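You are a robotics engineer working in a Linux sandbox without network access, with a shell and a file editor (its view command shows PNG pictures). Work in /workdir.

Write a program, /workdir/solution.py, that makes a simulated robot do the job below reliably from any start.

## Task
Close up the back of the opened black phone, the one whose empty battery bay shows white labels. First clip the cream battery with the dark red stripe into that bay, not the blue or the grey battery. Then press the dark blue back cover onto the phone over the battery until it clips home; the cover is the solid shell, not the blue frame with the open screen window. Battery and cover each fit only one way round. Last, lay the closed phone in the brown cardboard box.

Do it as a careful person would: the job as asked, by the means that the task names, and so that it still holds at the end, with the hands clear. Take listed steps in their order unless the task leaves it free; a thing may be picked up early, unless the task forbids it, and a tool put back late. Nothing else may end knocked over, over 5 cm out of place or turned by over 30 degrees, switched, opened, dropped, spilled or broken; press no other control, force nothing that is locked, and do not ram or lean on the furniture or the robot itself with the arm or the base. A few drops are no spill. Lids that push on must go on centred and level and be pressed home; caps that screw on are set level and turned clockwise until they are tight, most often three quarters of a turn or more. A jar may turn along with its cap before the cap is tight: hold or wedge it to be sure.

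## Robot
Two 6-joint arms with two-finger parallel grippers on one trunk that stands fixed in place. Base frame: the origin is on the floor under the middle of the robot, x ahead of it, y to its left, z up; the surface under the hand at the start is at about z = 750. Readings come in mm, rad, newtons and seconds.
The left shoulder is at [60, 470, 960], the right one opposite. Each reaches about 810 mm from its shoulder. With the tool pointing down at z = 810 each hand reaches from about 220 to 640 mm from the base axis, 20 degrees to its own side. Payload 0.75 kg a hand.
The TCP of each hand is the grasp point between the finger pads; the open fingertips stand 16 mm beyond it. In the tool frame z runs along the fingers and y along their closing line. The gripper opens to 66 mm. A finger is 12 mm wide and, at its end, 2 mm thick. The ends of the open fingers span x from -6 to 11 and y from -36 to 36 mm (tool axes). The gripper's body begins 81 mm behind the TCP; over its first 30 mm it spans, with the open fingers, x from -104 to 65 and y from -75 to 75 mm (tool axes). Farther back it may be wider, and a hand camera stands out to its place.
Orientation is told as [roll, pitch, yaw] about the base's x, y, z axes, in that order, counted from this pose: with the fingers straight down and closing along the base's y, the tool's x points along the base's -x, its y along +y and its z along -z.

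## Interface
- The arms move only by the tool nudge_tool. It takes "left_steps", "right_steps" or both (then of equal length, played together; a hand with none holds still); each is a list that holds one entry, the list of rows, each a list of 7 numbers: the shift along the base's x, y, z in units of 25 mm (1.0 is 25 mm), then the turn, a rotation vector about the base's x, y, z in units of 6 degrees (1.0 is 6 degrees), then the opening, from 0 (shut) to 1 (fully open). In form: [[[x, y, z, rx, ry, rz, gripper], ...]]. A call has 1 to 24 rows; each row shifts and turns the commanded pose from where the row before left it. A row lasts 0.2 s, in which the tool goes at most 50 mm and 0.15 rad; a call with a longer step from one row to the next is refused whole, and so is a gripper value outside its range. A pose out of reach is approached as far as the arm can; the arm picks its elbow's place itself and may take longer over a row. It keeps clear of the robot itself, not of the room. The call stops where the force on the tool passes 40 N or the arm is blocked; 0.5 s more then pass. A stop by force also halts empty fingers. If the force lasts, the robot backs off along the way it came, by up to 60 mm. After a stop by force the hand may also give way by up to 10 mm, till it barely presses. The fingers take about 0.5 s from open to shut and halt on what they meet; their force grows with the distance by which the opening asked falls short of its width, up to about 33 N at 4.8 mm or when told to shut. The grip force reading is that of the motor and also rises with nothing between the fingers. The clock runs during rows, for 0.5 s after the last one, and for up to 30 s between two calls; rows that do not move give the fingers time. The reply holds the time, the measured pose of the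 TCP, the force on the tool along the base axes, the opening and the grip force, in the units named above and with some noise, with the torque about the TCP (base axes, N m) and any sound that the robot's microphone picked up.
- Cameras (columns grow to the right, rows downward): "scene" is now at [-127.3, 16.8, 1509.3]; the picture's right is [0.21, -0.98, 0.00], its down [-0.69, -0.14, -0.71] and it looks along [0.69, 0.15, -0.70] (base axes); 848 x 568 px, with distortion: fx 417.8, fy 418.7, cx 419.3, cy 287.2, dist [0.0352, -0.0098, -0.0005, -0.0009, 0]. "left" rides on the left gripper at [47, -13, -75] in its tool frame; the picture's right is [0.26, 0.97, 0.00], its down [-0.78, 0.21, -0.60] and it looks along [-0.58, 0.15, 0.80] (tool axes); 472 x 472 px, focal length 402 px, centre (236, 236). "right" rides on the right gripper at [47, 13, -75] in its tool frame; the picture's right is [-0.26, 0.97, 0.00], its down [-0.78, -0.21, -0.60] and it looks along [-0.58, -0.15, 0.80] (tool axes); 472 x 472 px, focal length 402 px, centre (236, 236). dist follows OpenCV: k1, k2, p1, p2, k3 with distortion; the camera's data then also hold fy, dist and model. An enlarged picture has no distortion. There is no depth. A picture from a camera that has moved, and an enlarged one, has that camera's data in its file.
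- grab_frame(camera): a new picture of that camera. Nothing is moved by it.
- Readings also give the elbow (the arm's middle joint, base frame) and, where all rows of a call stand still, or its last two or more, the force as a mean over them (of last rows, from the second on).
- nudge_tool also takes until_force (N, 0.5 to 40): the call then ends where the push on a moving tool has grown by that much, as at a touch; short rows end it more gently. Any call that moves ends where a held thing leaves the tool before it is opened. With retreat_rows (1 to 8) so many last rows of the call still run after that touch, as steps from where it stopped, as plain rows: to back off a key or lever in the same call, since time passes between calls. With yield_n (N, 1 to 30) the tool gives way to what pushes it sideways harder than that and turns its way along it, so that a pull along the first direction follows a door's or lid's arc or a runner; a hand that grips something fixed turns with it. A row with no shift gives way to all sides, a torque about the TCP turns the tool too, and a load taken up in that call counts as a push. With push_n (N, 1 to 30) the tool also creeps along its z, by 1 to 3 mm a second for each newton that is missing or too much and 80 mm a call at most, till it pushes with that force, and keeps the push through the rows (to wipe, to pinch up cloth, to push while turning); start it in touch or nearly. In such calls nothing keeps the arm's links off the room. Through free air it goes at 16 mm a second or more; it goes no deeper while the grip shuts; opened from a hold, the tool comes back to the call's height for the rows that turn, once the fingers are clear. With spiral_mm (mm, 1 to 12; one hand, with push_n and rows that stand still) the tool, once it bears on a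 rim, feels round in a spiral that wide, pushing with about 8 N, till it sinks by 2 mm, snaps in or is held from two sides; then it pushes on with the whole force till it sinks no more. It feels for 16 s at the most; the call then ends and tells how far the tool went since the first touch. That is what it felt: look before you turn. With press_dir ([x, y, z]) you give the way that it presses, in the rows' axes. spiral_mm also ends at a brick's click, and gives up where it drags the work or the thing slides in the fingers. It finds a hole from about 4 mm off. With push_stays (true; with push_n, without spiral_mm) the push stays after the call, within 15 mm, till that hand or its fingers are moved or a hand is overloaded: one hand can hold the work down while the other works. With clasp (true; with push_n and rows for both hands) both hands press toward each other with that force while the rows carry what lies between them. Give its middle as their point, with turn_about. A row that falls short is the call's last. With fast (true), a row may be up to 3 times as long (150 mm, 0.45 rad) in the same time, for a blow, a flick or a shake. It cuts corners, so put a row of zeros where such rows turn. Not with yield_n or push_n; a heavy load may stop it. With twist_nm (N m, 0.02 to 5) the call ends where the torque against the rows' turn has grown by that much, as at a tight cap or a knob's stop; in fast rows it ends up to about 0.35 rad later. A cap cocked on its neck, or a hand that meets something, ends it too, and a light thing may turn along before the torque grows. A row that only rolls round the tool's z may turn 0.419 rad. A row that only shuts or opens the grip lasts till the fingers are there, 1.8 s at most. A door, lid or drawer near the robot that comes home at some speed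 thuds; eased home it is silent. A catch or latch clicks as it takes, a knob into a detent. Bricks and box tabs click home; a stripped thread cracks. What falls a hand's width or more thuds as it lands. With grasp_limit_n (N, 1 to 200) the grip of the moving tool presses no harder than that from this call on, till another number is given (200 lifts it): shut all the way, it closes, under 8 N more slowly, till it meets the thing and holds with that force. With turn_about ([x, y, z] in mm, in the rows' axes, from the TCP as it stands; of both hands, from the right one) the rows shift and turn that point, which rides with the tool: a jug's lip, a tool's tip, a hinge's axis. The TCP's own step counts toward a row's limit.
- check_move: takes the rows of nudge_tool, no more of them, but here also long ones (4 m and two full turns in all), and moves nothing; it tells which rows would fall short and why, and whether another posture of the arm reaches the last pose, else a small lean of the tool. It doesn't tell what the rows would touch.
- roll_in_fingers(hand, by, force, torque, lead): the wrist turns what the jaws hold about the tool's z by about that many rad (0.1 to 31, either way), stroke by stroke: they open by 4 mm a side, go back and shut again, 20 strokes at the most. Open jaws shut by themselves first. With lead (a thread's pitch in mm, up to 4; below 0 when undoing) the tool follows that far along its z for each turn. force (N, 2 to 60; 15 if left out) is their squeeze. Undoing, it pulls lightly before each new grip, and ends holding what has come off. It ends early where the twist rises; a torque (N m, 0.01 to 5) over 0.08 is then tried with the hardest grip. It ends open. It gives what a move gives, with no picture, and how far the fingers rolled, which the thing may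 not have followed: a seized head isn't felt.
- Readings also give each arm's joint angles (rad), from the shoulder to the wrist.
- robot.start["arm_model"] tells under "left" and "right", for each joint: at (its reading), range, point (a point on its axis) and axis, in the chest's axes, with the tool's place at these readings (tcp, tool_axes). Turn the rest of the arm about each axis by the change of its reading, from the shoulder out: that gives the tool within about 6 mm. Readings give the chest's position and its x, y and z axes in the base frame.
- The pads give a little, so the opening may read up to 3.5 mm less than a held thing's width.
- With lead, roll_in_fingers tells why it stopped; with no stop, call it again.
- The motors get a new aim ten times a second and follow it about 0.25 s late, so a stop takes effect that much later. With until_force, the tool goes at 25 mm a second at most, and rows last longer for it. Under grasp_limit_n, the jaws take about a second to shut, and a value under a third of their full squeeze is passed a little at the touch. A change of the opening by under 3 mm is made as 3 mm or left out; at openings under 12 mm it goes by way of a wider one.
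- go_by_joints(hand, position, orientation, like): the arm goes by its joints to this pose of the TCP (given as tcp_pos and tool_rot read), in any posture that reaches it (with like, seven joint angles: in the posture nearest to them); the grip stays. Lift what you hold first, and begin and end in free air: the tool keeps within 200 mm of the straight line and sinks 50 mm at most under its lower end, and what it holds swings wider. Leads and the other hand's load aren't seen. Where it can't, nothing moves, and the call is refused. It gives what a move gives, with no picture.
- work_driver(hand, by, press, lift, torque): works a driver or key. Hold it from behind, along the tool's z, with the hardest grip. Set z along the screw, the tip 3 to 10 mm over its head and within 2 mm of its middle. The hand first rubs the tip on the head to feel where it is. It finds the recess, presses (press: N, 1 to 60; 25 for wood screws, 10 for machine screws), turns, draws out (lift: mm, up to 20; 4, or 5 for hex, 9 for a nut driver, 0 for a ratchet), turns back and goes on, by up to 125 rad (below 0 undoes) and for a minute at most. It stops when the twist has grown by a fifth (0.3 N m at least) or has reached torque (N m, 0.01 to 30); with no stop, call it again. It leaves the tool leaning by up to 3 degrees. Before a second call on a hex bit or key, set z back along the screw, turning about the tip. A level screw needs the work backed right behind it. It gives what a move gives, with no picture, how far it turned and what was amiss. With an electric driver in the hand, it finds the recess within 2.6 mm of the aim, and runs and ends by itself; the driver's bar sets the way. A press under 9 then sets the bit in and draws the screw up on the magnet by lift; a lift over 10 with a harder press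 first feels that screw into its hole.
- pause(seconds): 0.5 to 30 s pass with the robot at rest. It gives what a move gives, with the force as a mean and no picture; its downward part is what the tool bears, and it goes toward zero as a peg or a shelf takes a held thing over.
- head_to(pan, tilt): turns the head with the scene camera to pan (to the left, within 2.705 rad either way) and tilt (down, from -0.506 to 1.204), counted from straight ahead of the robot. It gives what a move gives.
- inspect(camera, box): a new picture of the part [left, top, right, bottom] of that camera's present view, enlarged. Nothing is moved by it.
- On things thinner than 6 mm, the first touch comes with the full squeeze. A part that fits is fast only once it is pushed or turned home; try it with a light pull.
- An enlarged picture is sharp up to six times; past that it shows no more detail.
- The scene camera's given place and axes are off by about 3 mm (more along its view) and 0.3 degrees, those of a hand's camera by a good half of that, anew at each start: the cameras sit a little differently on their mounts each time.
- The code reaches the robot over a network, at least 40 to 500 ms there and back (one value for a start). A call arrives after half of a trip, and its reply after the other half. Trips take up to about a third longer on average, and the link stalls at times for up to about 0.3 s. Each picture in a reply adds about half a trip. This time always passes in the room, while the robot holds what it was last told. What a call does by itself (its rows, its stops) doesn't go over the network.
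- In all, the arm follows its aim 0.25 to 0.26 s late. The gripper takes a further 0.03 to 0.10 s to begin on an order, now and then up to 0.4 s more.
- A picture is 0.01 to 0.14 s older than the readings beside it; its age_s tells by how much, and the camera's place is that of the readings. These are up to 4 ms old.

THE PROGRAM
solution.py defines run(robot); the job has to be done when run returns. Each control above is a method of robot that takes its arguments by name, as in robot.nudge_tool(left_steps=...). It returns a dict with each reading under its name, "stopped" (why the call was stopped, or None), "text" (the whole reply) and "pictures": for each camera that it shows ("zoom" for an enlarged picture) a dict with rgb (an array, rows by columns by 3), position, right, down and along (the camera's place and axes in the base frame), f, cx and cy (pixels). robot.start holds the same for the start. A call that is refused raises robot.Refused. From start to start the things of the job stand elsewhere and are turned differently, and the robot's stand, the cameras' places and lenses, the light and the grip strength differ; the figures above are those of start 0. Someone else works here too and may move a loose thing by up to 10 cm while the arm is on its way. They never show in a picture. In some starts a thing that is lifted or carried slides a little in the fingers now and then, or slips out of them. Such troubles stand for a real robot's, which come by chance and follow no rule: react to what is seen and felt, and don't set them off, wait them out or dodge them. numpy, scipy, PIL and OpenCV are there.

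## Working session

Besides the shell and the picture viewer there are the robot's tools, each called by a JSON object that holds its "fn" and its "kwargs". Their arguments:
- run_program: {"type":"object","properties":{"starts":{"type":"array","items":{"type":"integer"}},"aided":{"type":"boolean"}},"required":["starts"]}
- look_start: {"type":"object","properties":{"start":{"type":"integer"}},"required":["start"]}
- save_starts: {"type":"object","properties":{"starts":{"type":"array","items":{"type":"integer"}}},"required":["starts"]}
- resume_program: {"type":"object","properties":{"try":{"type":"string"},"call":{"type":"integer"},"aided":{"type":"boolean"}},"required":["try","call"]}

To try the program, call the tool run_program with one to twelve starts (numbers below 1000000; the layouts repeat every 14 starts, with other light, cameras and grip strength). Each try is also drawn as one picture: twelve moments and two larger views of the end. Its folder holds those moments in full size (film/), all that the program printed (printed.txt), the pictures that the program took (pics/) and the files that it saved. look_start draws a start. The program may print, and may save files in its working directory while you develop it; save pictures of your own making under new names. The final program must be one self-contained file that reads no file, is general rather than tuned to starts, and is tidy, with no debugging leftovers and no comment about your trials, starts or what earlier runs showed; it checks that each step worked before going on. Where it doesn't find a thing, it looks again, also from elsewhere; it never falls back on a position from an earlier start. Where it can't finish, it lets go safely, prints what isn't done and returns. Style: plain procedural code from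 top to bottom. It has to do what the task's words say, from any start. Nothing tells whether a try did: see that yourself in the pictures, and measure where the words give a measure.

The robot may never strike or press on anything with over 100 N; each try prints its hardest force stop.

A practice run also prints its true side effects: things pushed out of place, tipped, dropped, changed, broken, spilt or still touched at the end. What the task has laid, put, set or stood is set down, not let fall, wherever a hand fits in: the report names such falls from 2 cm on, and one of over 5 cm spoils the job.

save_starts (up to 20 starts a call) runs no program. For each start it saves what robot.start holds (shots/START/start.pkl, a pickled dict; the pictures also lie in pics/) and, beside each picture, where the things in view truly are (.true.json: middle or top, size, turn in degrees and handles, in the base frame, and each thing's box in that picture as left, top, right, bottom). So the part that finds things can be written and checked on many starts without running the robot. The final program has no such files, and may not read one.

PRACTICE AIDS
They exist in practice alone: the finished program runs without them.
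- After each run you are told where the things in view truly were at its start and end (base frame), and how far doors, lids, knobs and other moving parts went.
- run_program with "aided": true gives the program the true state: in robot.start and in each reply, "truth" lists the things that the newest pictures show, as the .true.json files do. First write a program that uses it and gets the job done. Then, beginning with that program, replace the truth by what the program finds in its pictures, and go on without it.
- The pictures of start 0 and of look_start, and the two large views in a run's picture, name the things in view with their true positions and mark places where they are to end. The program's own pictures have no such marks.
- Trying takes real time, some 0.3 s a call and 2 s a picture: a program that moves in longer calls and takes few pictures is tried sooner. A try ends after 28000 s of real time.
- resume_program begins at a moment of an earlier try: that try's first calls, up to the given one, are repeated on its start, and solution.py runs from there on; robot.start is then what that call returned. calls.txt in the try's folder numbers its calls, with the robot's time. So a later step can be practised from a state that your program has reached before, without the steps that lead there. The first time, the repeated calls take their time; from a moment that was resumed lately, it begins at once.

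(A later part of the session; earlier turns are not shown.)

```bash
cd /workdir; wc -l src/*.py; cat src/f_job.py
```

```text
  287 src/a_motion.py
  265 src/b_vision.py
   89 src/c_room.py
  183 src/d_seeing.py
  370 src/e_handling.py
  330 src/f_job.py
   61 src/g_run.py
   13 src/z_run.py
 1598 total


# ---------------------------------------------------------------- the job

WORK_PLACE = shift(280, -30, BENCH) @ turn(z=-90)
BOX_DEPTH = 6.5
# (cost, x, y, yaw) from its free place: where a part that lies face down leaves the leaning gripper room to turn it over.
TURNING_PLACES = [(abs(x - 15) + abs(y) / 3 + abs(abs(yaw) - 90), x, y, yaw)
                  for x in (5, 15, 25) for y in (-20, 0, 20) for yaw in (-102, -90, -78, 78, 90, 102)]
# fits: 1 goes into the phone, -1 goes over it. tilt: roll and pitch while a corner is tucked in, with dip to go.
PARTS = {
    "battery": {"phone": "phone", "home": BATTERY_HOME, "fits": 1, "hand": "right", "turned": True,
                "depth": 2.8, "tolerance": (3, 2.5, 0.9), "tilt": (10, 11), "dip": 2.5, "stand": (58, 38, 45),
                "stops": ((-14, -8, 30), (-9, -5.5, 18), (-6, -4, 10)),
                "strokes": ((-3, -3, 0), (-3, 1.5, 0), (1.5, 1.5, 0)),
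                "aside": shift(275, -165, BENCH) @ turn(z=-60)},
    "cover": {"phone": "loaded phone", "home": COVER_HOME, "fits": -1, "hand": "left", "turned": False,
              "depth": 5.0, "tolerance": (4, 3, 1.3), "tilt": (8, 3.2), "dip": 0.8, "stand": (60, 60, 45),
              "stops": ((-100, -9, 32), (-40, -8, 19), (-9, -7, 11)),
              "strokes": ((-4.5, -4, 0), (4, -4, 0), (4.5, 3, 0), (7.5, 3.5, 0)),
              "aside": shift(270, 170, BENCH) @ turn(z=-75)},
}


def room_at(name, place, but=None):
    """How much room a thing and the open fingers round it would have at place, with one other thing left out."""
    points = np.vstack([outline(name), apply(grip_at(0, 6), gripper_points(FULL_OPEN))])
    return clearance(apply(place, points), bodies_but(name.split()[-1], but))


def free_place(name):
    """A place on the bench with room round it, near the one that suits the thing best."""
    part = PARTS.get(name.split()[-1])
    best = shift(z=size_of(name)[2]) @ (part["aside"] if part else WORK_PLACE)
    xs, ys = (range(-10, 31, 5), range(-50, 91, 5)) if part else (range(-10, 11, 5), range(-10, 31, 5))
    places = [shift(x, y) @ best for x in xs for y in ys]
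    return max(places, key=lambda place: min(room_at(name, place), 25) - 0.2 * norm(place[:3, 3] - best[:3, 3]))


def lay_out(name, pose, place):
    """Carry a thing to place with the same face up; tells whether a grip was found for that."""
    part = PARTS.get(name, {"depth": 6, "hand": "right", "tolerance": (5, 3, 2)})
    choice = choose_grip(name, pose, place, part["depth"], (part["hand"], other(part["hand"])), (False, True))
    if choice:
        log("lay out", name, choice[0], desc(place), choice[1][:3, 3])
        pick_up(choice[0], model_for(name, pose), pose, choice[1], part["tolerance"])
        set_down(choice[0], place)
        remember(name, place)
    return bool(choice)


def plan_turning(name, pose):
    """The hand, the grip and the tool's poses that lay a part face up in a free place, or None."""
    rest = free_place(name)
    places = [shift(x, y) @ rest @ turn(z=yaw) for x in (0, 12, 25, 40) for y in (0, -20, 20, -40, 40) for yaw in range(-180, 180, 15)]
    places = sorted((place for place in places if room_at(name, place) > 5),
                    key=lambda place: norm(gap_between(place, rest) * [1, 1, 0, 0, 0, 30]))
    best = None
    for (hand, grip, quarter, lean), place in itertools.product(edge_grips(name, pose)[:8], places):
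        tools = swing_down(name, hand, grip, quarter, lean, place)
        if len(tools) >= 5:
            return hand, grip, tools
        if len(tools) > len(best[2] if best else []):
            best = hand, grip, tools
    return best


def turn_face_up(name, pose):
    """Take a part that leans, stands or lies face down and lay it face up; tells whether a way was found for that."""
    plan = plan_turning(name, pose)
    if plan:
        hand, grip, tools = plan
        log("swing", hand, desc(grip), desc(tools[0] @ inv(grip)), len(tools))
        pick_up(hand, model_for(name, pose), pose, grip, (3.5, 3, 1.3))
        travel(hand, shift(z=14) @ tools[0])
        for tool in tools:
            move(hand, tool, 4)
        let_go(hand)
    return bool(plan)


def put_in_free_place(name, pose):
    """Move a thing to, or at least toward, where it lies face up and the hands and the head camera get at it well."""
    place = free_place(name)
    if (pose[2, 2] > 0 and lay_out(name, pose, place)) or (name in PARTS and turn_face_up(name, pose)):
        return
    for x, y, yaw in ranked(TURNING_PLACES, 5)[:12] if pose[2, 2] < -0.85 else ():
        flat = placed(place[:3, 3] + [x, y, 0], turn(z=yaw))
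        face_down = flat @ upper_face(name, pose)
        if room_at(name, flat) > 5 and plan_turning(name, face_down) and lay_out(name, pose, face_down):
            return
    push_clear(model_for(name, pose), pose)


def tuck_poses(hand, name, phone):
    """Poses of a leaning part in the phone's frame: on its way down, with one corner dipped in, and drawn to both walls.

    The strokes lead away from the shoulder, as the way down does.
    """
    part = PARTS[name]
    ways = np.where(outward(hand, phone) @ phone[:2, :2] < 0, -1, 1)
    sides = ways * part["fits"]
    corner = size_of(name) * [*sides / 2, -1]
    tilt = turn(y=sides[0] * part["tilt"][1]) @ turn(x=-sides[1] * part["tilt"][0])
    return [part["home"] @ shift(*corner + [x * ways[0], y * ways[1], z + part["dip"]]) @ tilt @ shift(*-corner)
            for x, y, z in part["stops"] + part["strokes"]]


def rehearse(hand, name, phone, poses, grip):
    """Go the way down to the phone with the empty hand; gives the phone's pose as seen from each stop."""
    model = PARTS[name]["phone"]
    phone = sight(hand, model, phone, before(hand, phone @ poses[0] @ grip, 15), size_of(model)[1] + 15)
    sightings = []
    for pose in poses[:3]:
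        move(hand, phone @ pose @ grip, 5)
        phone, _ = look(hand, model, phone, STEADY if sightings else NEAR_BY)
        sightings.append(phone)
    remember("phone", phone)
    return sightings


def tuck_in(hand, name, poses, sightings):
    """Put the held part in its place on the phone and let go."""
    arm, model = arms[hand], PARTS[name]["phone"]
    travel(hand, sightings[0] @ poses[0] @ inv(arm["held"]))
    in_hand(hand)
    seen, _ = look(hand, model, sightings[0], ON_BENCH, 25, (name, arm["held"]))
    log("moved", desc(inv(sightings[0]) @ seen))
    moved = seen @ inv(sightings[0]) if norm(seen[:2, 3] - sightings[0][:2, 3]) > 2 else np.eye(4)
    for pose, sighting in zip(poses[1:3], sightings[1:]):
        move(hand, moved @ sighting @ pose @ inv(arm["held"]), 5)
        in_hand(hand)
        seen, _ = look(hand, "plain phone", moved @ sighting, KNOWN, held=(name, arm["held"]), least=0)
        moved = seen @ inv(sighting)
        log("moved", desc(inv(sighting) @ seen))
    phone = moved @ sightings[-1]
    remember("phone", phone)
    ways, ahead = np.sign(poses[-1] - poses[3])[:2, 3], np.zeros(2)
    for pose in poses[3:]:
        glide(hand, phone @ shift(*ahead) @ pose @ inv(arm["held"]))
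        ahead = ways * np.maximum(0, ways * (inv(phone) @ tool_pose(hand) @ arm["held"] - pose)[:2, 3])
        log(off_plan(hand, name, phone, pose))
    let_go(hand)


def get_ready(name):
    """Shift the phone and a part until the part can be fitted from where both lie.

    Gives the part's pose, and the grip to take it with, or None if it lies in its place on the phone already.
    """
    part = PARTS[name]
    for rounds in range(6):
        world["setbacks"] += rounds > 1
        pose = find(name)
        if at_phone(name, pose, 1):
            if np.all(abs(gap_between(world["bodies"]["phone"][0] @ part["home"], pose)) < [12, 12, 15, 0.25, 0.25, 0.15]):
                return pose, None
        elif tilt_of(pose) < 8:
            phone = find(part["phone"])
            if not (at_phone(name, pose, 1) or at_work_place(phone, name)):
                put_in_free_place(part["phone"], phone)
                continue
            choice = choose_grip(name, pose, phone @ part["home"], part["depth"], [part["hand"]], [part["turned"]], (0, -0.12, 0.12))
            if choice and not at_phone(name, pose, 1):
                return pose, choice[1]
        put_in_free_place(name, pose)
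    raise Trouble(f"the {name} and the phone still lie awkwardly")


def at_work_place(phone, name):
    """Whether both hands can work on the phone where it lies, once the part is lifted."""
    offset = gap_between(phone, WORK_PLACE)
    room = min(4, room_at("phone", free_place("phone"), name) - 8)
    return abs(offset[0]) < 18 and -18 < offset[1] < 38 and norm(offset[3:]) < 0.2 and room_at("phone", phone, name) > room


def seat_battery(guess):
    """Look at the battery on the phone; gives its pose, and whether it lies in the bay."""
    hand = PARTS["battery"]["hand"]
    move(hand, before(hand, level(guess) @ grip_at(0, 0, turned=True), 30), 12)
    battery, view = look(hand, "battery", guess, span=14)
    note_phone(view, "battery", battery)
    seat = inv(world["bodies"]["phone"][0] @ BATTERY_HOME) @ battery
    log("SEAT battery", desc(seat), truth("battery"))
    return battery, norm(seat[:2, 3]) < 2.2 and abs(seat[2, 3]) < 5 and tilt_of(seat) < 12


def seat_cover(cover):
    """Look at the cover on the phone, and push it toward an edge that rides on the phone until it drops over.

    Gives its pose, and whether it lies level.
    """
    hand, phone = PARTS["cover"]["hand"], world["bodies"]["phone"][0]
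    for pushes in range(4):
        set_opening(hand, FULL_OPEN)
        move(hand, before(hand, level(cover) @ grip_at(-30, 0), 45), 12)
        cover, _ = look(hand, "cover", cover, span=14)
        seat = inv(phone @ COVER_HOME) @ cover
        rises = seat[2, :2] * size_of("cover")[:2] + [1.3, 0]   # until it is pressed, the windows' end stands higher
        log("SEAT cover", desc(seat), rises, truth("cover"))
        if abs(rises).max() < 3.2 or tilt_of(seat) > 12 or pushes == 3:
            break
        uphill = np.sign(rises) * (abs(rises) == abs(rises).max())
        start = level(cover) @ shift(*-uphill * (size_of("cover")[:2] / 2 + [10, 14])) @ grip_at(0, 8)
        shove(hand, start, 12 * level(cover)[:3, :2] @ uphill)
    remember("phone", placed(cover[:3, 3] - COVER_HOME[:3, 3], phone))
    return cover, abs(rises).max() < 4.5


def press_home(name, pose):
    """Press on a part that lies in its place on the phone until it is heard to clip in."""
    hand = PARTS[name]["hand"]
    set_opening(hand, 14)
    for x in size_of(name)[0] * np.array([0, 0.28, -0.2]):
        grip = grip_at(x, 0, PARTS[name]["turned"])
        move(hand, before(hand, pose @ grip, 18), 10)
        move(hand, before(hand, pose @ grip, 2), 5)
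        press(hand, 26)
        rise(hand, 20, 8)
        if world["snaps"]:
            break
    set_opening(hand, FULL_OPEN)


def fit_part(name, seat):
    """Lay a part on the phone unless it lies there already, and clip it in; if it lies wrongly, take it off again."""
    part = PARTS[name]
    hand = part["hand"]
    pose, grip = get_ready(name)
    if grip is None:
        hover(hand, before(hand, level(pose) @ grip_at(0, 0, part["turned"]), 50))
    else:
        poses = tuck_poses(hand, name, world["bodies"]["phone"][0])
        sightings = rehearse(hand, name, world["bodies"]["phone"][0], poses, grip)
        pick_up(hand, name, pose, grip, part["tolerance"])
        tuck_in(hand, name, poses, sightings)
        pose = world["bodies"]["phone"][0] @ part["home"]
    keep(name + "_tucked")
    pose, seated = seat(pose)
    if seated and not world["snaps"]:
        press_home(name, level(pose))
        pose, seated = seat(pose)
    if not (seated and world["snaps"]):
        put_in_free_place(name, pose)
        raise Trouble(f"the {name} did not clip in")
    forget(name)


def plan_laying(box):
    """The hand, the tool's last pose in the box and the grip's offset that lay the phone there with room all round.

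    The tool leans outward to reach that far, and its long block points back over the near wall.
    """
    walls = [body for name, body in world["bodies"].items() if name.startswith("box")]
    grid = np.array(list(itertools.product(range(-32, 33, 8), range(-32, 33, 8), (0, 8, 15))))
    spots = apply(box, grid + [0, 0, -46])
    options = []
    for hand, lean, swing in itertools.product(HANDS, range(10, 44, 3), range(-39, 66, 8)):
        back = -outward(hand, box)
        place = placed([0, 0, 0], box) @ turn(z=np.degrees(np.arctan2(back[1], back[0])) + SIDE[hand] * swing - yaw_of(box))
        tool = place @ grip_at(0, BOX_DEPTH, lean=lean)
        wrists = spots + tool[:3, 3] - 200 * (inv(arms[hand]["skew"]) @ tool)[:3, 2]
        stretch = norm(wrists[:, :2] - [60, 470 * SIDE[hand]], axis=1)
        reached = np.flatnonzero(stretch < 578)
        points = apply(tool, gripper_points(58))
        hand_room = clearance(points[points[:, 2] < 70] + spots[reached, None], walls)
        for offset in (0, 15, 30):
            phone_room = clearance(apply(place @ shift(-offset), outline("closed phone")) + spots[reached, None], walls)
            costs = (0.6 * lean + 0.15 * offset + grid[reached, 2] + 22 * (swing < 9) + 6 * (hand == "right")
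                     + np.maximum(0, stretch[reached] - 548) ** 2 / 60
                     + 2.5 * np.maximum(0, 24 - phone_room) + 2.5 * np.maximum(0, 17 - hand_room))
            options += [(cost, hand, shift(*spots[index]) @ tool, offset)
                        for cost, index, clear in zip(costs, reached, (phone_room > 11) & (hand_room > 4)) if clear]
    for _, hand, tool, offset in sorted(options, key=lambda option: option[0]):
        if all(joints_for(hand, over(hand, tool, up)) is not None for up in range(-8, 113, 12)):
            return hand, tool, offset
    raise Trouble("no hand reaches into the box")


def over(hand, tool, height):
    """A pose above tool that needs no straighter an arm."""
    return shift(*-outward(hand, tool) * max(height, 0) ** 2 / 800, height) @ tool


def lies_in(box, phone):
    pose = inv(box) @ phone
    return np.all(abs(pose[:2, 3]) < size_of("box")[:2] / 2 - 20) and pose[2, 3] < -25 and tilt_of(pose) < 10


def box_phone():
    """Lay the closed phone in the box: its low end meets the floor first, then it turns level between the fingertips."""
    sighting = find("box")
    phone = find("closed phone")
    if lies_in(sighting, phone):
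        return
    box = placed([*sighting[:2, 3], BENCH + size_of("box")[2]], level(sighting))
    remember("box", box)
    hand, tool, offset = plan_laying(box)
    log("laying", hand, desc(inv(box) @ tool @ inv(grip_at(0, BOX_DEPTH))), offset, joints_for(hand, tool).round(3).tolist())
    grips = [grip_at(offset, BOX_DEPTH), grip_at(-offset, BOX_DEPTH, turned=True)]
    grips = [grip for grip in grips if grip_room(hand, "closed phone", phone, grip)]
    if not grips:
        put_in_free_place("closed phone", phone)
        raise Trouble(f"the closed phone lay awkwardly for the {hand} hand")
    grip = min(grips, key=lambda entry: abs(joints_for(hand, phone @ entry)[5] - joints_for(hand, tool)[5]))
    held = pick_up(hand, "closed phone", phone, grip, (5, 3, 1.6))
    hang = (60 - offset) * np.sin(np.radians(tilt_of(inv(box) @ tool @ held)))
    travel(hand, shift(*-15 * outward(hand, tool)) @ over(hand, tool, 71 + hang))
    in_hand(hand)
    view = area_view(FAR_AREA)
    hide_arm(view, hand)
    seen, shares = fit(view, "box", sighting, [10, 10, 1, 0.5, 0.5, 10], (8, 5, 3, 2))
    note(view, "box", seen, shares)
    if merit_of(shares) < 0.6 or norm((seen - sighting)[:2, 3]) > 7 or abs(yaw_of(inv(sighting) @ seen)) > 5:
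        raise Trouble("the box is no longer where it was")
    move(hand, over(hand, tool, 71 + hang), 10)
    follow(hand, [reach(hand, over(hand, tool, hang + height)) for height in range(60, 10, -8)])
    for height in np.arange(hang + 4, -9, -7):
        move(hand, over(hand, tool, height), 4)
        slope = tilt_of(inv(box) @ tool_pose(hand) @ in_hand(hand))
        log("down", round(height), "slope", round(slope, 1), reading(hand, "contact_force"), tool_pose(hand)[:3, 3] - tool[:3, 3], joints_now(hand)[1:3].round(3).tolist())
        if slope < 7:
            break
    pose = tool_pose(hand) @ arms[hand]["held"]
    let_go(hand, 7.5)
    pose, _ = look(hand, "closed phone", pose)
    log("lies", desc(inv(box) @ pose))
    move(hand, over(hand, tool, 90), 12)
    if not lies_in(box, pose):
        raise Trouble("the phone does not lie flat in the box")
```

```bash
cd /workdir; cat src/e_handling.py; cat src/g_run.py src/z_run.py
```

```text
# ---------------------------------------------------------------- handling

def grip_at(x, depth, turned=False, lean=0.0):
    """The tool's pose in a thing's frame, with the fingertips astride it at x and depth mm under its top."""
    return shift(x, 0, -depth) @ turn(z=180 * turned) @ turn(y=lean) @ shift(3.2, 0, 16.4) @ DOWN


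def ranked(options, doubt):
    """Options (cost, ...) without their cost, the cheapest first.

    With each setback the costs count for less, so that a move that fails is not chosen again and again.
    """
    luck = np.random.default_rng(world["setbacks"]).normal(size=len(options)) * doubt * max(0, world["setbacks"] - 2)
    return [options[index][1:] for index in np.argsort(luck + [option[0] for option in options])]


def outward(hand, pose):
    way = pose[:2, 3] - [60, 470 * SIDE[hand]]
    return way / norm(way)


def before(hand, goal, height):
    """A pose on the slanting way down to goal, along which no joint has to turn back."""
    x, y = outward(hand, goal)
    return shift(*height * np.array([-0.35 * x - 0.2 * y * SIDE[hand], -0.35 * y + 0.2 * x * SIDE[hand]])) @ goal @ shift(z=-height)


def set_opening(hand, opening):
    arms[hand]["opening"] = min(opening, FULL_OPEN)
    play(hand, still_rows(hand, 2))


def rise(hand, height, pace=10.0):
    """Lift the hand, drawing it in a little where the arm would become too straight."""
    tool = tool_pose(hand)
    for back in np.linspace(0, 0.5 * height, 6):
        goal = shift(*-back * outward(hand, tool), height) @ tool
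        angles = joints_for(hand, goal)
        if angles is not None and angles[2] > 0.72:
            break
    move(hand, goal, pace)


def travel(hand, goal, pace=16.0):
    """Bring the tool with any load to goal, no higher than it takes to clear what stands in the way."""
    arm, points = arms[hand], gripper_points(reading(hand, "opening"))
    if arm["load"]:
        points = np.vstack([points, apply(arm["held"], outline(arm["load"]))])
    way = [joints_now(hand)] + way_to(hand, goal, pace)
    heights, farthest = np.arange(0, 130, 4), max(15, overhang(tool_pose(hand)), overhang(goal))
    needs = []
    for angles in way:
        pose = forward(hand, angles)[0]
        pose = placed(pose[:3, 3], arm["skew"] @ pose)
        lifted = apply(pose, points) + heights[:, None, None] * [0, 0, 1]
        blocked = (clearance(lifted, bodies_but()) < 13) | (lifted[..., 2].min(axis=1) < BENCH + 11)
        blocked |= [overhang(shift(z=height) @ pose) > farthest + 3 for height in heights]
        needs.append(heights[blocked].max(initial=-4) + 4)
    steps = np.arange(len(way))
    lifts = (needs - 12 * np.maximum(abs(steps[:, None] - steps) - 1, 0)).max(axis=1)
    stops = [(way[0], lift) for lift in range(12, lifts[0], 12)] + list(zip(way, lifts))[int(not lifts[0]):]
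    stops += [(way[-1], lift) for lift in range(0, lifts[-1], 12)[::-1]]
    follow(hand, [moved_to(hand, angles, forward(hand, angles)[0][:3, 3] + [0, 0, lift]) for angles, lift in stops])


def park(hand):
    """Take the empty hand up and out of the head camera's view."""
    rest = shift(250, SIDE[hand] * 330, 960) @ DOWN
    if norm(tool_pose(hand)[:3, 3] - rest[:3, 3]) > 40:
        if tool_pose(hand)[2, 3] < BENCH + 90:
            rise(hand, BENCH + 110 - tool_pose(hand)[2, 3], 20)
        travel(hand, rest, 35)


def hover(hand, tool, opening=FULL_OPEN):
    """Bring the open hand to a pose over the bench, with the other one out of the way."""
    park(other(hand))
    set_opening(hand, opening)
    if tool_pose(hand)[2, 3] < BENCH + 70:
        rise(hand, BENCH + 85 - tool_pose(hand)[2, 3], 20)
    if tool[2, 3] < BENCH + 110 and norm((tool - tool_pose(hand))[:3, 3]) > 80:
        travel(hand, before(hand, tool, 25), 30)   # the arm sags over a long way
    travel(hand, tool, 20)


def lookouts(name):
    """Views in which to seek a thing, each with its area: with the head first, then with each hand from above."""
    for area in ([FAR_AREA, NEAR_AREA] if name == "box" else [NEAR_AREA, FAR_AREA]) + SIDE_AREAS:
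        for hand in HANDS:
            park(hand)
        yield area_view(area), area
    for hand, (x, yaw, lean) in itertools.product(HANDS, ((180, 0, 0), (320, 0, 0), (520, 180, 32))):
        tool = shift(x, SIDE[hand] * 90, 950) @ turn(z=yaw - lean * SIDE[hand]) @ turn(y=lean) @ DOWN
        if joints_for(hand, tool) is not None:
            hover(hand, tool)
            yield hand_view(hand), (np.array([x + 80.0, SIDE[hand] * 90]), np.array([130.0, 130.0]))


def examine(name, model, pose):
    """Look from close by at a part that is off its stand, and at what lies beside it; gives its pose, or None."""
    length, _, height = size_of(name)
    middle, options = apply(pose, [0, 0, -height / 2]), []
    for hand, yaw in itertools.product(HANDS, range(0, 360, 30)):
        tool = before(hand, shift(*middle) @ turn(z=yaw) @ grip_at(-15 - length / 4, 0), 65)
        angles, ray = joints_for(hand, tool), middle - (tool @ arms[hand]["mount"])[:3, 3]
        if angles is not None and angles[2] > 0.75:
            squarely = abs(ray @ pose[:3, 2]) / norm(ray)
            options.append((0.1 * abs(angles[5]) + 0.2 * (hand != PARTS[name]["hand"]) + overhang(tool) / 100 - squarely, hand, tool))
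    if not options:
        return None
    hand, tool = ranked(options, 0.05)[0]
    hover(hand, tool)
    view = hand_view(hand)
    pose, shares = locate(view, model, pose, FAR_OFF, 25)
    guess = spot(view, model, (middle[:2], (45, 45))) if merit_of(shares) < 0.85 else None
    if guess is not None:
        pose, shares = max((pose, shares), locate(view, model, guess, FAR_OFF, 0), key=lambda entry: merit_of(entry[1]))
    note(view, model, pose, shares, tag=true_pose(name))
    if merit_of(shares) < 0.65 or not has_colours(view, model, pose):
        return None
    if model != name:
        flipped = pose @ shift(z=-height) @ turn(x=180)
        front, back = (pose, flipped) if apply(inv(pose), view["pose"][:3, 3])[2] > 0 else (flipped, pose)
        pose = front if has_colours(view, name, front) else back
    if "phone" in world["bodies"]:
        note_phone(view, name, pose)
    if name == "cover" and "cover stand" in world["bodies"]:
        note_spool(view)
    return pose


def at_phone(name, pose, margin):
    return "phone" in world["bodies"] and clearance(apply(pose, outline(name)), [column("phone")]) < margin


def find(name):
    """Seek a thing, starting with both hands out of the way."""
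    for view, area in lookouts(name):
        near = np.all(abs(area[0] - NEAR_AREA[0]) < NEAR_AREA[1])
        for model in (name, "tumbled battery") if name == "battery" and near else (name,):
            pose = spot(hide_box(view, name), model, area)
            if pose is not None and name in PARTS:
                ray, above = pose[:3, 3] - view["pose"][:3, 3], lowest(name, pose) - BENCH
                if above < 0 or 40 < tilt_of(pose) < 140:
                    pose = shift(*-ray * above / ray[2]) @ pose
                if model != name or above < 18 or tilt_of(pose) > 5 or at_phone(name, pose, 10):
                    pose = examine(name, model, pose)
            if pose is not None:
                remember(name, pose)
                return pose
    raise Trouble(f"the {name} is nowhere to be seen")


def within_reach(hand, tools):
    """Whether the arm reaches all these poses with its elbow well bent."""
    return all(angles is not None and angles[2] > 0.75 for angles in (joints_for(hand, tool) for tool in tools))


def width_in(name, grip):
    return abs(grip[:3, 1]) @ size_of(name)


def finger_room(hand, tool, opening, bodies):
    """How far the gripper keeps from these bodies on its slanting way down to tool."""
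    return clearance(np.vstack([apply(before(hand, tool, height), gripper_points(opening)) for height in (3, 12, 24, 40)]), bodies)


def grip_room(hand, name, pose, grip):
    """The room that the fingers have for this grip; 0 if the thing lies too steeply or the arm does not reach."""
    tool = pose @ grip
    stops = [joints_for(hand, before(hand, tool, height)) for height in (0, 45)]
    room = finger_room(hand, tool, min(width_in(name, grip) + 15, FULL_OPEN), bodies_round(name, pose))
    return room * (room > 2 and all(stop is not None for stop in stops) and abs(tool[2, 1]) < 0.28 and tool[2, 2] < -0.85)


def choose_grip(name, pose, goal, depth, hands, turns, spread=(0, -0.12, 0.12, -0.24, 0.24, -0.34, 0.34)):
    """The hand and grip that bring a thing from pose to goal with the fingers clear, or None.

    The first hand is preferred. A leaning thing rocks when it is touched, so it is taken deeper where there is room.
    """
    face, options = upper_face(name, pose), []
    extras = (0, 3) if tilt_of(pose @ face) > 8 else (0,)
    for hand, turned, x, deeper in itertools.product(hands, turns, size_of(name)[0] * np.array(spread), extras):
        grip = face @ grip_at(x, depth + deeper, turned)
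        room, last = grip_room(hand, name, pose, grip), joints_for(hand, shift(z=5) @ goal @ grip)
        if room and last is not None:
            first = joints_for(hand, pose @ grip)
            sunk = lowest(name, pose) - apply(pose @ grip, gripper_points(width_in(name, grip) + 15))[:, 2].min()
            cost = 4 * hands.index(hand) + 2 * abs(last[5] - first[5]) + 0.15 * abs(x) + 2 * max(0, 10 - room)
            cost += 40 * max(0, 0.8 - first[2]) + 0.15 * overhang(pose @ grip) + 5 * max(0, sunk + 0.5) - 2.5 * deeper
            options.append((cost, hand, grip))
    return next((option for option in ranked(options, 0.7)[:8] if clear_of_body(option[0], pose @ option[1])), None)


def sight(hand, name, pose, tool, opening=FULL_OPEN):
    """Bring the open hand to the pose tool and find there a thing that lies about at pose."""
    hover(hand, tool, opening)
    seen, view = look(hand, name, pose, span=25)
    if norm(seen[:3, 3] - pose[:3, 3]) > 24 or norm(rotvec(seen @ inv(pose))) > 0.3:
        raise Trouble(f"the {name} has been moved")
    if name.endswith("phone") and tilt_of(pose) < 3 and tilt_of(seen) < 8:
        return learn_skew(hand, view, seen, level(pose))
    return seen


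def unhook(hand, name, pose):
    """Draw a thing that was taken beside a stand away from it, so that it does not catch there on lifting."""
    points = apply(pose, outline(name))
    for body, stand in world["bodies"].items():
        if body.endswith("stand") and lowest(name, pose) < BENCH + 20 and clearance(points, [stand]) < 5:
            away = min(points[:, :2] - stand[0][:2, 3], key=norm)
            move(hand, shift(*12 * away / norm(away), 2) @ tool_pose(hand), 4)


def pick_up(hand, name, pose, grip, tolerance):
    """Take a thing that lies about at pose; tolerance is how far the fingers may be off the grip (tool axes)."""
    width = width_in(name, grip)
    aside = max(0, size_of(name)[0] / 2 - 35)
    pose = sight(hand, name, pose, before(hand, pose @ grip, 55) @ shift(x=aside), width + 15)
    if aside:
        move(hand, before(hand, pose @ grip, 45), 10)
    for _ in range(6):
        for height in (22, 9, 0):
            move(hand, before(hand, pose @ grip, height), 5)
            pose, view = look(hand, name, pose)
        miss = (inv(pose @ grip) @ view["tool"])[:3, 3]
        log("miss", miss)
        if np.all(abs(miss) < tolerance):
            break
        move(hand, before(hand, pose @ grip, 35), 10)
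    else:
        raise Trouble(f"the fingers do not come to the right place at the {name}")
    arms[hand].update(load=name, held=inv(grip @ shift(miss[0], 0, miss[2])), width=width)
    forget(name)
    remember_stand(name, pose)
    set_opening(hand, 0)
    if abs(reading(hand, "opening") + 1 - width) > 3.5:
        set_opening(hand, width + 15)
        arms[hand]["load"] = None
        raise Trouble(f"the fingers missed the {name}")
    unhook(hand, name, pose)
    rise(hand, 16, 6)
    return in_hand(hand)


def holds(hand):
    return arms[hand]["load"] is not None and reading(hand, "opening") > arms[hand]["width"] - 5


def in_hand(hand):
    """Measure anew how the load sits in the fingers: its pose in the tool's frame."""
    arm = arms[hand]
    if not holds(hand):
        raise Trouble(f"the {arm['load']} has slipped out of the fingers")
    pose, view = look(hand, arm["load"], tool_pose(hand) @ arm["held"], BY_SIDES if abs(arm["held"][1, 1]) > 0.7 else BY_ENDS)
    arm["held"] = inv(view["tool"]) @ pose
    return arm["held"]


def press(hand, most):
    """Bear down until something snaps or the hand stands with a push of most newtons, then ease off."""
    snaps = world["snaps"]
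    for _ in range(25):
        height = tool_pose(hand)[2, 3]
        push = bear_down(hand, 3.0)
        log("press", reading(hand, "contact_force"), tool_pose(hand)[:3, 3])
        standing = height - tool_pose(hand)[2, 3] < 1.0
        if (push >= most and standing) or norm(reading(hand, "contact_force")) > 32 or world["snaps"] > snaps:
            break
    ease_off(hand)


def let_go(hand, wider=12.0):
    set_opening(hand, reading(hand, "opening") + wider)
    arms[hand]["load"] = None
    rise(hand, 24, 8)


def set_down(hand, place):
    """Lay the load down at place, with the fingers pointing straight down."""
    arm = arms[hand]
    tool = place @ inv(arm["held"])
    tool = placed(tool[:3, 3], turn(z=np.degrees(np.arctan2(-tool[0, 1], tool[1, 1]))) @ DOWN)
    tool = shift(z=BENCH - lowest(arm["load"], tool @ arm["held"])) @ tool
    travel(hand, before(hand, tool, 18))
    move(hand, before(hand, tool, 3), 5)
    press(hand, 8)
    let_go(hand)


def shove(hand, start, stride):
    """Lower the nearly shut fingers to the pose start and push along stride."""
    set_opening(hand, 14)
    for height in (25, 0):
        move(hand, before(hand, start, height), 8)
    glide(hand, shift(*stride) @ start)
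    rise(hand, 25, 8)


def push_clear(name, pose):
    """Slide a thing that gives the fingers no hold out into the open, with the fingertips behind it or on its top."""
    others, points, corners = bodies_round(name, pose), apply(pose, outline(name)), apply(pose, corners_of(size_of(name)))
    middle, axis = corners.mean(axis=0), pose[:3, np.argmin(abs(pose[2, :2]))]
    options = []
    for quarter, distance in itertools.product(QUARTERS, (45, 80)):
        frame = shift(*middle) @ turn(z=np.degrees(np.arctan2(axis[1], axis[0])) + quarter)
        stride = distance * frame[:3, 0]
        steps = np.linspace(0 * stride, stride, 5)
        rooms = clearance(points + steps[:, None], others)
        astray = np.maximum(0, abs(middle[:2] + stride[:2] - [300, 0]) - [35, 200]).sum()
        way_cost = 2 * astray - min(rooms[-1], 30) + 8 * max(0, min(rooms[0], 8) - min(rooms[1:])) + 0.1 * distance
        x, _, z = np.min(sorted(apply(inv(frame), corners), key=lambda corner: corner[0])[:4], axis=0)
        breadth = np.ptp(apply(inv(frame), corners)[:, 1])
        touches = [(cost + 8 * abs(side), shift(x - 15, 0.28 * breadth * side, z + up) @ turn(y=lean))
                   for cost, up, lean in ((5, 0.5, 0), (13, 3.5, 25)) for side in (0, -1, 1)]
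        touches += [(0, shift(z=size_of(name)[2] / 2 - 6))] if abs(pose[2, 2]) > 0.96 else []
        for hand, yaw, (cost, touch) in itertools.product(HANDS, QUARTERS, touches):
            start, lookout = frame @ touch @ turn(z=yaw) @ grip_at(0, 0), frame @ turn(z=yaw) @ grip_at(-25, -65)
            if within_reach(hand, (start, shift(*stride) @ start, lookout)):
                room = min(finger_room(hand, shift(*step) @ start, 14, others + [TRUNK]) for step in steps)
                cost += way_cost + 4 * max(0, 8 - room) + 15 * max(0, 3 - room) + 0.1 * overhang(start)
                options.append((cost + abs(reach(hand, start)[5]), hand, start, stride, lookout))
    if not options:
        raise Trouble(f"no hand reaches the {name}")
    hand, start, stride, lookout = ranked(options, 2)[0]
    log("push clear", name, hand, round(min(option[0] for option in options)), stride, start[:3, 3] - middle)
    seen = sight(hand, name, pose, lookout)
    shove(hand, shift(*(seen - pose)[:3, 3]) @ start, stride)


def edge_grips(name, pose):
    """Grips for a part that lies any way up, the handiest first: (hand, grip, quarter, lean).

    quarter turns the part's frame so that its upper edge lies at +x; lean is that of the tool in the turned frame.
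    """
    options = []
    for hand, quarter, turned, outer in itertools.product(HANDS, QUARTERS, (False, True), (1, 0.5, 0, -0.5)):
        frame = pose @ turn(z=quarter)
        length, width, height = abs(turn(z=quarter)[:3, :3]) @ size_of(name)
        slope = (np.degrees(np.arctan2(frame[2, 0], frame[2, 2])) + 90) % 360 - 90
        if width > 56 or abs(frame[2, 1]) > 0.45 or not -10 < slope < 190 or (slope > 35 and outer < 1):
            continue
        back = 20 * np.clip((slope - 100) // 25, 0, 2)
        depth = (1 + 3 * outer) * frame[2, 0] ** 2 + (0.3 if height < 6 else 1.5) - back / 20
        grip = (turn(z=quarter) @ shift(outer * (length / 2 - 6), 0, -height / 2) @ turn(y=slope - back)
                @ grip_at(0, depth, turned))
        room = finger_room(hand, pose @ grip, min(width + 15, FULL_OPEN), bodies_round(name, pose) + [TRUNK])
        stops = [before(hand, pose @ grip, up) for up in (0, 25, 55)]
        if room > 2 and max(map(overhang, stops)) < 14 and within_reach(hand, stops):
            cost = 2 * max(0, 10 - room) + 30 * abs(frame[2, 1]) + 0.3 * overhang(pose @ grip) + 2 * abs(outer)
            options.append((cost + abs(reach(hand, pose @ grip)[5]), hand, grip, quarter, slope - back))
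    return ranked(options, 1.5)


def swing_down(name, hand, grip, quarter, lean, place):
    """The tool's poses that stand a part on its far edge and lower it toward lying face up at place, as far as they can."""
    length, _, height = abs(turn(z=quarter)[:3, :3]) @ size_of(name)
    hinge, first = place @ turn(z=quarter) @ shift(-length / 2, 0, -height), np.clip(lean - 35, 0, 78)
    held = shift(length / 2, 0, height) @ turn(z=-quarter) @ grip
    start = hinge @ turn(y=-first) @ held
    arc = [apply(hinge @ turn(y=-slope) @ held, [3.2, 0, 13]) for slope in np.linspace(first, min(first, 15), 8)]
    tools = []
    for tool in (shift(*pinch - arc[0]) @ start for pinch in arc):
        room = clearance(apply(tool, gripper_points(FULL_OPEN)), bodies_but(name) + [TRUNK])
        if room < 8 or apply(tool, GRIPPER_BODY)[:, 2].min() < BENCH + 12 or overhang(tool) > 14:
            break
        tools.append(tool)
    return tools if tools and within_reach(hand, tools + [shift(z=40) @ start]) else []


# ---------------------------------------------------------------- the run

def look_round():
    """Turn the head to the bench, check both hand cameras, and note what stands where."""
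    for hand in HANDS:
        set_opening(hand, FULL_OPEN)
        park(hand)
    call("head_to", pan=0.0, tilt=1.0)
    picture = call("grab_frame", camera="scene")["pictures"]["scene"]
    world["head"] = view_of(picture, camera_pose(picture))
    for hand in HANDS:
        if not calibrate(hand):
            move(hand, shift(260, SIDE[hand] * 90, 900) @ DOWN, 35)
            calibrate(hand)
            park(hand)
    for name in PARTS:
        remember_stand(name, find(name))
    find("box")


def clear_hands():
    """Lay down whatever is still held, and take both hands away."""
    for hand in HANDS:
        if holds(hand):
            set_down(hand, free_place(arms[hand]["load"]))
        arms[hand]["load"] = None
        park(hand)


STEPS = [("find the things", look_round),
         ("clip the battery into the phone", lambda: fit_part("battery", seat_battery)),
         ("press the back cover home", lambda: fit_part("cover", seat_cover)),
         ("lay the phone in the box", box_phone)]
ATTEMPTS = 15


def achieve(text, step):
    """Do a step, and after any trouble do it anew from where things now lie; tells whether it was done."""
    world["setbacks"] = 0
    for attempt in range(ATTEMPTS):
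        try:
            if attempt:
                keep("trouble", step=text)
                clear_hands()
            step()
            return True
        except (Trouble, world["robot"].Refused, np.linalg.LinAlgError, cv2.error) as trouble:
            print(f"Trouble while trying to {text}: {trouble}")
            log(truth())
            world["setbacks"] += 1
    return False


def begin(robot):
    world.update(robot=robot, readings=robot.start, bodies={})
    for hand in HANDS:
        mount = inv(read_pose(hand)) @ camera_pose(robot.start["pictures"][hand])
        arms[hand].update({"skew": np.eye(4), "lead": np.zeros(6), "opening": FULL_OPEN, "load": None,
                           "given mount": mount, "mount": mount})


def run(robot):
    begin(robot)
    undone = [text for text, _ in STEPS]
    for text, step in STEPS:
        world["snaps"] = 0
        if not achieve(text, step):
            break
        undone.remove(text)
    if not achieve("take the hands away", clear_hands):
        undone.append("take the hands away")
    print("Not done: " + ", ".join(undone) if undone else "Done.")
```

```bash
cd /workdir; cat src/d_seeing.py; ls runs | grep 054; ls runs/054_start63 | head -30
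```

```text
# ---------------------------------------------------------------- finding things

FAR_OFF = [30, 30, 30, 6, 6, 10]
NEAR_BY = [10, 10, 8, 4, 4, 8]
ON_BENCH = [8, 8, 0.7, 0.4, 0.4, 6]
STEADY = [4, 4, 2, 0.4, 0.4, 1.5]
KNOWN = [1.5, 1.5, 1.5, 0.5, 0.5, 0.7]
BY_SIDES = [6, 0.4, 4, 0.8, 8, 0.5]
BY_ENDS = [0.4, 6, 4, 8, 0.8, 0.5]
NEAR_AREA = (np.array([350.0, 20.0]), np.array([140.0, 250.0]))
FAR_AREA = (np.array([580.0, 0.0]), np.array([170.0, 250.0]))
SIDE_AREAS = [(np.array([400.0, 380.0 * side]), np.array([200.0, 150.0])) for side in (1, -1)]
TIPPED = [turn(), *(turn(x=angle) for angle in (15, -15, 30, -30)), *(turn(y=angle) for angle in (12, -12, 25, -25))]
TUMBLED = [*(turn(x=angle) for angle in (180, 90, 60, 120, 30, 150)), *(turn(y=angle) for angle in (90, -90, 60, -60, 35, -35))]
ATTITUDES = {"box": [turn()], "tumbled battery": TUMBLED, "cover": TIPPED + [turn(x=180), turn(x=55), turn(x=-55)]}


def merit_of(shares):
    return np.average(list(shares.values()), weights=[1 + (part == "body") for part in shares])


def head_view(corners):
    """An enlarged picture from the head camera that takes in these points."""
    pixels = project(world["head"], corners)
    limit = np.array(world["head"]["rgb"].shape[1::-1])
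    box = np.r_[np.clip(pixels.min(axis=0), 0, limit - 20), np.clip(pixels.max(axis=0), 20, limit)]
    picture = call("inspect", camera="scene", box=[int(edge) for edge in box])["pictures"]["zoom"]
    return view_of(picture, camera_pose(picture))


def area_view(area):
    """An enlarged picture of an area (middle, half size) of the bench."""
    middle, half = area
    return head_view([[*(middle + (half + 30) * [x, y]), z] for x in (-1, 1) for y in (-1, 1) for z in (BENCH, BENCH + 50)])


def hide_arm(view, hand):
    """Mark the part of a head camera's picture that the arm and its load cover."""
    tool, elbow = tool_pose(hand), reading(hand, "elbow")
    cube = 45 * np.array(list(itertools.product((-1, 1), repeat=3)))
    wrist = apply(tool, [0, 0, -200])
    hide(view, np.vstack([apply(tool, gripper_points(FULL_OPEN)), wrist + cube]))
    hide(view, np.vstack([wrist + cube, elbow + cube]))
    if arms[hand]["load"]:
        hide(view, apply(tool @ arms[hand]["held"], corners_of(size_of(arms[hand]["load"]), 6)))


def hide_box(view, name):
    """The view with the box's walls marked, unless it is the box that is sought."""
    for body, (pose, size) in world["bodies"].items():
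        if body.startswith("box") and name != "box":
            hide(view, apply(pose, corners_of(size, 2)))
    return view


def hide_thing(view, name, pose):
    hide(view, apply(pose, corners_of(size_of(name), 1.0)))


def hand_view(hand):
    """A picture from the hand's camera, placed by the corrected pose of the tool, with the fingers masked."""
    arm = arms[hand]
    picture = call("grab_frame", camera=hand)["pictures"][hand]
    tool = camera_pose(picture) @ inv(arm["given mount"])
    tool = placed(tool[:3, 3], arm["skew"] @ tool)
    view = view_of(picture, tool @ arm["mount"])
    view["tool"] = tool
    for side in (-1, 1):
        hide(view, apply(tool, finger_corners(side, reading(hand, "opening"), 0.8)))
    return view


def calibrate(hand):
    """Find where the camera really sits on the hand from how it sees the open fingers."""
    arm = arms[hand]
    view = view_of(call("grab_frame", camera=hand)["pictures"][hand], arm["given mount"])
    fits = [fit(view, "open fingers", shift(z=depth), [3, 3, 3, 0.05, 0.05, 0.05], (5, 4, 3, 2, 1.2, 0.8, 0.5))
            for depth in (0, -3, 3)]
    fingers, shares = max(fits, key=lambda entry: merit_of(entry[1]))
    arm["mount"] = inv(fingers) @ arm["given mount"]
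    log("calibrated", hand, merit_of(shares))
    return merit_of(shares) > 0.85


def colour_at(view, pose, xs, ys, zs=(0, 0)):
    spots = apply(pose, [list(itertools.product(*(np.linspace(*span, 7) for span in (xs, ys, zs))))])
    return np.median(sample(view["rgb"], project(view, spots))[0], axis=0) + 1


def has_colours(view, name, pose):
    """Tell the cream battery with its red stripe and the blue cover from things of like shape."""
    if name == "battery":
        cream, stripe = colour_at(view, pose, (-18, 24), (-4, 15)), colour_at(view, pose, (-20, 24), (-14, -8))
        return cream[0] >= cream[2] and stripe[0] - stripe[1] > 12 + abs(cream[0] - cream[1])
    if name == "tumbled battery":
        cream = colour_at(view, pose, (-18, 24), (-15, 15), (-4, -1))
        return 1.1 < cream[0] / cream[2] < 1.7 and cream[0] < 1.25 * cream[1] and cream[1] > 0.75 * np.median(view["rgb"])
    if name in ("cover", "closed phone"):
        shell = colour_at(view, pose, (-20, 50), (-20, 20))
        return shell[2] > 1.25 * shell[0]
    return True


def spot(view, name, area):
    """The pose of a thing that lies in the area, level or not, or None."""
    big = name == "box"
    middle = np.array([*area[0], BENCH + (60 if big else 22)])
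    best, best_merit = None, 0.68
    for attitude in ATTITUDES.get(name, TIPPED):
        for guess in search(view, name, middle, area[1], np.arange(0, 360, 4), 4 if big else 2, 4, attitude):
            pose, shares = fit(view, name, guess, [10, 10, 4, 3, 3, 10] if big else FAR_OFF,
                               (10, 6, 4, 3, 2) if big else (4, 3, 2, 1.2, 0.8, 0.8))
            if merit_of(shares) > best_merit and BENCH - 35 < pose[2, 3] < BENCH + 80 and has_colours(view, name, pose):
                best, best_merit = pose, merit_of(shares)
                note(view, name, pose, shares)
        if best_merit > 0.8:
            break
    return best


def locate(view, name, guess, loose, span):
    """The best fit of a thing in a hand's picture, from the guess, a search span mm round it, and shaken starts."""
    guesses = [guess]
    for rise in (0, -9, 9) if span else ():
        guesses += search(view, name, guess[:3, 3] + [0, 0, rise], (span, span), np.arange(-15, 16, 3), 1.5, 2,
                          placed([0, 0, 0], guess))
    fits = [(*fit(view, name, start, loose, (5, 4, 3, 2, 1.2, 0.8, 0.5)), start) for start in guesses]
    pose, shares, guess = max(fits, key=lambda entry: merit_of(entry[1]))
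    sight = (pose[:3, 3] - view["pose"][:3, 3]) / norm(pose[:3, 3] - view["pose"][:3, 3])
    for shake in np.random.default_rng(0).normal(size=(24, 7)):
        if merit_of(shares) > 0.97:
            break
        jolt = shake[:6] * np.minimum(loose, 3) / 2
        start = shift(*sight * shake[6] * min(loose[2], 3)) @ pose @ shift(*jolt[:3]) @ turn(*jolt[3:])
        other = fit(view, name, guess, loose, (2.5, 1.8, 1.2, 0.8, 0.5), start)
        if merit_of(other[1]) > merit_of(shares) + 0.02:
            pose, shares = other
    return pose, shares


def look(hand, name, guess, loose=NEAR_BY, span=0, held=None, least=0.6):
    """Where the hand's camera sees a thing, and the view; held is the name and grip of what blocks the view."""
    view = hand_view(hand)
    if held:
        hide_thing(view, held[0], view["tool"] @ held[1])
    pose, shares = locate(view, name, guess, loose, span)
    note(view, name, pose, shares, (guess, loose, span))
    if merit_of(shares) < least:
        raise Trouble(f"the {name} is not where the {hand} hand expects it")
    return pose, view


def note_phone(view, name, pose):
    """Bring the phone's place up to date from a view in which a part lies on or beside it."""
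    hide_thing(view, name, pose)
    phone, shares = locate(view, "plain phone", world["bodies"]["phone"][0], [10, 10, 3, 1, 1, 8], 15)
    note(view, "plain phone", phone, shares)
    if merit_of(shares) > 0.5:
        remember("phone", phone)


def note_spool(view):
    """Bring the place of the light spool that the cover lay on up to date, if the view shows it."""
    stand, size = world["bodies"]["cover stand"]
    fits = [fit(view, "spool", guess, [10, 10, 4, 1, 1, 1], (4, 3, 2, 1.2, 0.8))
            for guess in search(view, "spool", stand[:3, 3], (70, 70), [0], 2, 5)]
    spool, shares = max(fits, key=lambda entry: merit_of(entry[1]))
    note(view, "spool", spool, shares)
    if merit_of(shares) > 0.8:
        world["bodies"]["cover stand"] = (level(spool), size)


def model_for(name, pose):
    return "tumbled battery" if name == "battery" and tilt_of(pose) > 35 else name


def learn_skew(hand, view, seen, lying):
    """Correct the tool's orientation so that a thing seen in the view lies as it is known to; gives its new pose."""
    change = shift(*view["tool"][:3, 3]) @ placed([0, 0, 0], lying @ inv(seen)) @ shift(*-view["tool"][:3, 3])
    arms[hand]["skew"] = placed([0, 0, 0], change) @ arms[hand]["skew"]
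    return change @ seen
054_start61
054_start62
054_start63
054_start64
054_start65
054_start66
054_start67
054_start68
calls.txt
film
film.png
out.txt
pics
printed.txt
solution.py
state_battery_tucked_153.pkl
state_cover_tucked_285.pkl
state_step0_11.pkl
state_step1_166.pkl
state_step2_303.pkl
state_trouble_202.pkl
state_trouble_339.pkl
state_trouble_393.pkl
state_trouble_435.pkl
state_trouble_474.pkl
state_trouble_513.pkl
state_trouble_556.pkl
state_trouble_604.pkl
state_trouble_75.pkl
trace.txt
v000.jpg
v001.jpg
v002.jpg
v003.jpg
v004.jpg
v005.jpg
v006.jpg
v007.jpg
```

```bash
cd /workdir; grep -n "laying" -A32 runs/054_start63/out.txt | head -60 | cut -c1-230
```

```text
174:   laying left [-11.3  -7.6 -46.9] rpy [  0.   31.  173.3] 0 [0.87, 1.099, 0.825, -0.449, 0.81, -2.261]
175-  [102] #311 closed phone [276.4 -44.1 762. ] rpy [  0.2   0.7 -90.7] body:0.91 windows:1.00 
176-  [103] #314 closed phone [274.9 -45.  761.8] rpy [  0.  -0. -91.] body:0.93 windows:1.00 
177-  [104] #316 closed phone [274.6 -44.7 761.7] rpy [ -0.1  -0.1 -91.1] body:0.81 windows:0.98 
178-  [105] #318 closed phone [274.2 -44.8 761.7] rpy [  0.   -0.1 -91. ] body:0.80 windows:0.93 
179-   miss [-2.5 -0.5  0.3]
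180-  [106] #321 closed phone [272.9 -43.7 776.1] rpy [ -0.4   0.3 -90.8] body:0.84 windows:1.00 
181-  [107] #324 closed phone [523.9  22.8 862.3] rpy [ -0.7  27.1 169.2] body:0.97 windows:1.00 
182-  [108] #325 box [553.2  11.9 805.9] rpy [-0.2  0.7 -3.2] body:0.87 
183-  [109] #330 closed phone [540.9   6.6 798.2] rpy [ -0.1  30.9 170. ] body:0.92 windows:1.00 
184-   down 35 slope 30.8 [ 1.2 -0.4  2.6] [-2.7  0.6 34.1] [1.038, 0.825]
185-  [110] #332 closed phone [542.7   6.6 792.4] rpy [ -1.3  30.2 169.3] body:0.69 windows:0.89 
186-   down 28 slope 30.1 [-10.1  12.9   4.1] [-1.4  1.  29.4] [1.051, 0.819]
187-  [111] #334 closed phone [546.3   3.  789.7] rpy [ -1.4  26.6 168.8] body:0.72 windows:0.56 
188-   down 21 slope 26.5 [-3.1  3.4  6.9] [ 0.7 -1.2 27.8] [1.055, 0.82]
189-  [112] #336 closed phone [547.3   4.  776.9] rpy [ -2.5  11.8 168.5] body:0.76 windows:0.43 
190-   down 14 slope 11.9 [-15.2  19.3   7.5] [ 1.4  0.  15.9] [1.08, 0.81]
191-  [113] #338 closed phone [548.5   3.2 770.9] rpy [ -2.6   2.8 169.2] body:0.40 windows:0.45 
192-Trouble while trying to lay the phone in the box: the closed phone is not where the left hand expects it
193-   TRUTH phone[551, 11, 766] yaw -190 tilt 8 battery[529, 15, 765] yaw -190 tilt 8 cover[551, 11, 769] yaw -190 tilt 8
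194-KEPT trouble call 339
195-   press [  5.  -14.1   6.2] [268.2 -35.6 792.6]
196-   press [-0.9  3.   6.8] [267.6 -34.4 790.6]
197-   press [  3.7 -10.7   8.4] [267.  -32.3 788.3]
198-   press [-5.6 13.4  6.4] [265.1 -27.6 780. ]
199-   press [-5.5 11.2  6.4] [264.2 -25.2 773.7]
200-   press [-0.5 -0.7  6.8] [264.3 -24.  770.3]
201-   press [ 4.  -9.4 13.5] [264.2 -23.7 769.5]
202-  [114] #356 box [552.2  12.2 806. ] rpy [  0.2  -0.8 176.8] body:0.97 
203-  [115] #357 closed phone [264.5 -12.1 760.9] rpy [ -0.8   0.1 -88.3] body:1.00 windows:0.82 
204:   laying left [ 11.3   7.6 -46.9] rpy [-0.  31.  -6.8] 0 [0.875, 1.103, 0.816, -0.464, 0.828, -2.248]
205-  [116] #361 closed phone [263.9 -16.8 762.5] rpy [ -0.1  -0.2 -88.5] body:0.90 windows:1.00 
206-  [117] #364 closed phone [263.3 -16.6 762. ] rpy [  0.    0.  -88.2] body:0.89 windows:1.00 
207-  [118] #366 closed phone [263.  -16.7 761.7] rpy [ -0.   -0.  -88.2] body:0.82 windows:1.00 
208-  [119] #368 closed phone [262.7 -16.4 761.7] rpy [ -0.2  -0.1 -88.3] body:0.77 windows:0.98 
209-   miss [ 3.2 -1.9  2.6]
210-  [120] #371 closed phone [263.2 -16.4 761.9] rpy [ -0.1   0.1 -88.2] body:0.86 windows:1.00 
211-  [121] #373 closed phone [262.9 -16.5 761.7] rpy [ -0.1  -0.1 -88.3] body:0.81 windows:0.93 
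212-  [122] #375 closed phone [262.5 -16.5 761.8] rpy [ -0.   -0.1 -88.3] body:0.79 windows:0.91 
213-   miss [ 0.1 -2.7  0.4]
214-  [123] #378 closed phone [259.5 -18.2 775.4] rpy [ -0.2  -0.2 -88. ] body:0.78 windows:0.97 
215-  [124] #380 closed phone [517.7  26.  857.5] rpy [ -1.4  26.9 169.6] body:0.96 windows:1.00 
216-  [125] #381 box [552.3  12.2 805.9] rpy [  0.2  -0.8 176.8] body:0.90 
217-  [126] #386 closed phone [539.1   9.4 796.4] rpy [ -0.5  29.8 170.4] body:0.70 windows:0.84 
218-   down 35 slope 29.7 [ 3.9 -3.1  3.5] [-2.1  3.1 34.8] [1.021, 0.86]
219-  [127] #388 closed phone [538.8   5.3 788.9] rpy [ -2.   27.8 168.9] body:0.67 windows:0.52 
220-   down 28 slope 27.8 [ 1.4 -0.8  7.4] [-2.9  0.1 29.2] [1.04, 0.841]
221-  [128] #390 closed phone [542.8   3.7 782. ] rpy [ -1.8  18.6 168.9] body:0.77 windows:0.45 
222-   down 21 slope 18.6 [  9.7 -13.1   6.9] [ 0.7 -1.  21.9] [1.055, 0.84]
223-  [129] #392 closed phone [541.    5.8 769.9] rpy [ -2.8   2.4 169.7] body:0.40 windows:0.47 
224-Trouble while trying to lay the phone in the box: the closed phone is not where the left hand expects it
225-   TRUTH phone[543, 14, 765] yaw -190 tilt 7 battery[521, 18, 764] yaw -190 tilt 7 cover[543, 14, 768] yaw -190 tilt 7
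226-KEPT trouble call 393
227-   press [  6.  -12.2   7.1] [266.3 -35.  790.3]
228-   press [-1.3  5.8  6.6] [264.5 -32.3 786.8]
229-   press [-6.8 14.4  6.4] [262.9 -28.8 780.6]
230-   press [-5.1 13.6  6. ] [261.5 -25.8 773.8]
231-   press [ 1.9 -4.9  8.5] [260.8 -24.6 770.1]
232-   press [-1.1  4.9 11.6] [260.7 -24.7 770. ]
233-  [130] #409 box [551.4  12.9 806. ] rpy [-0.2  0.8 -3.2] body:0.96 
```

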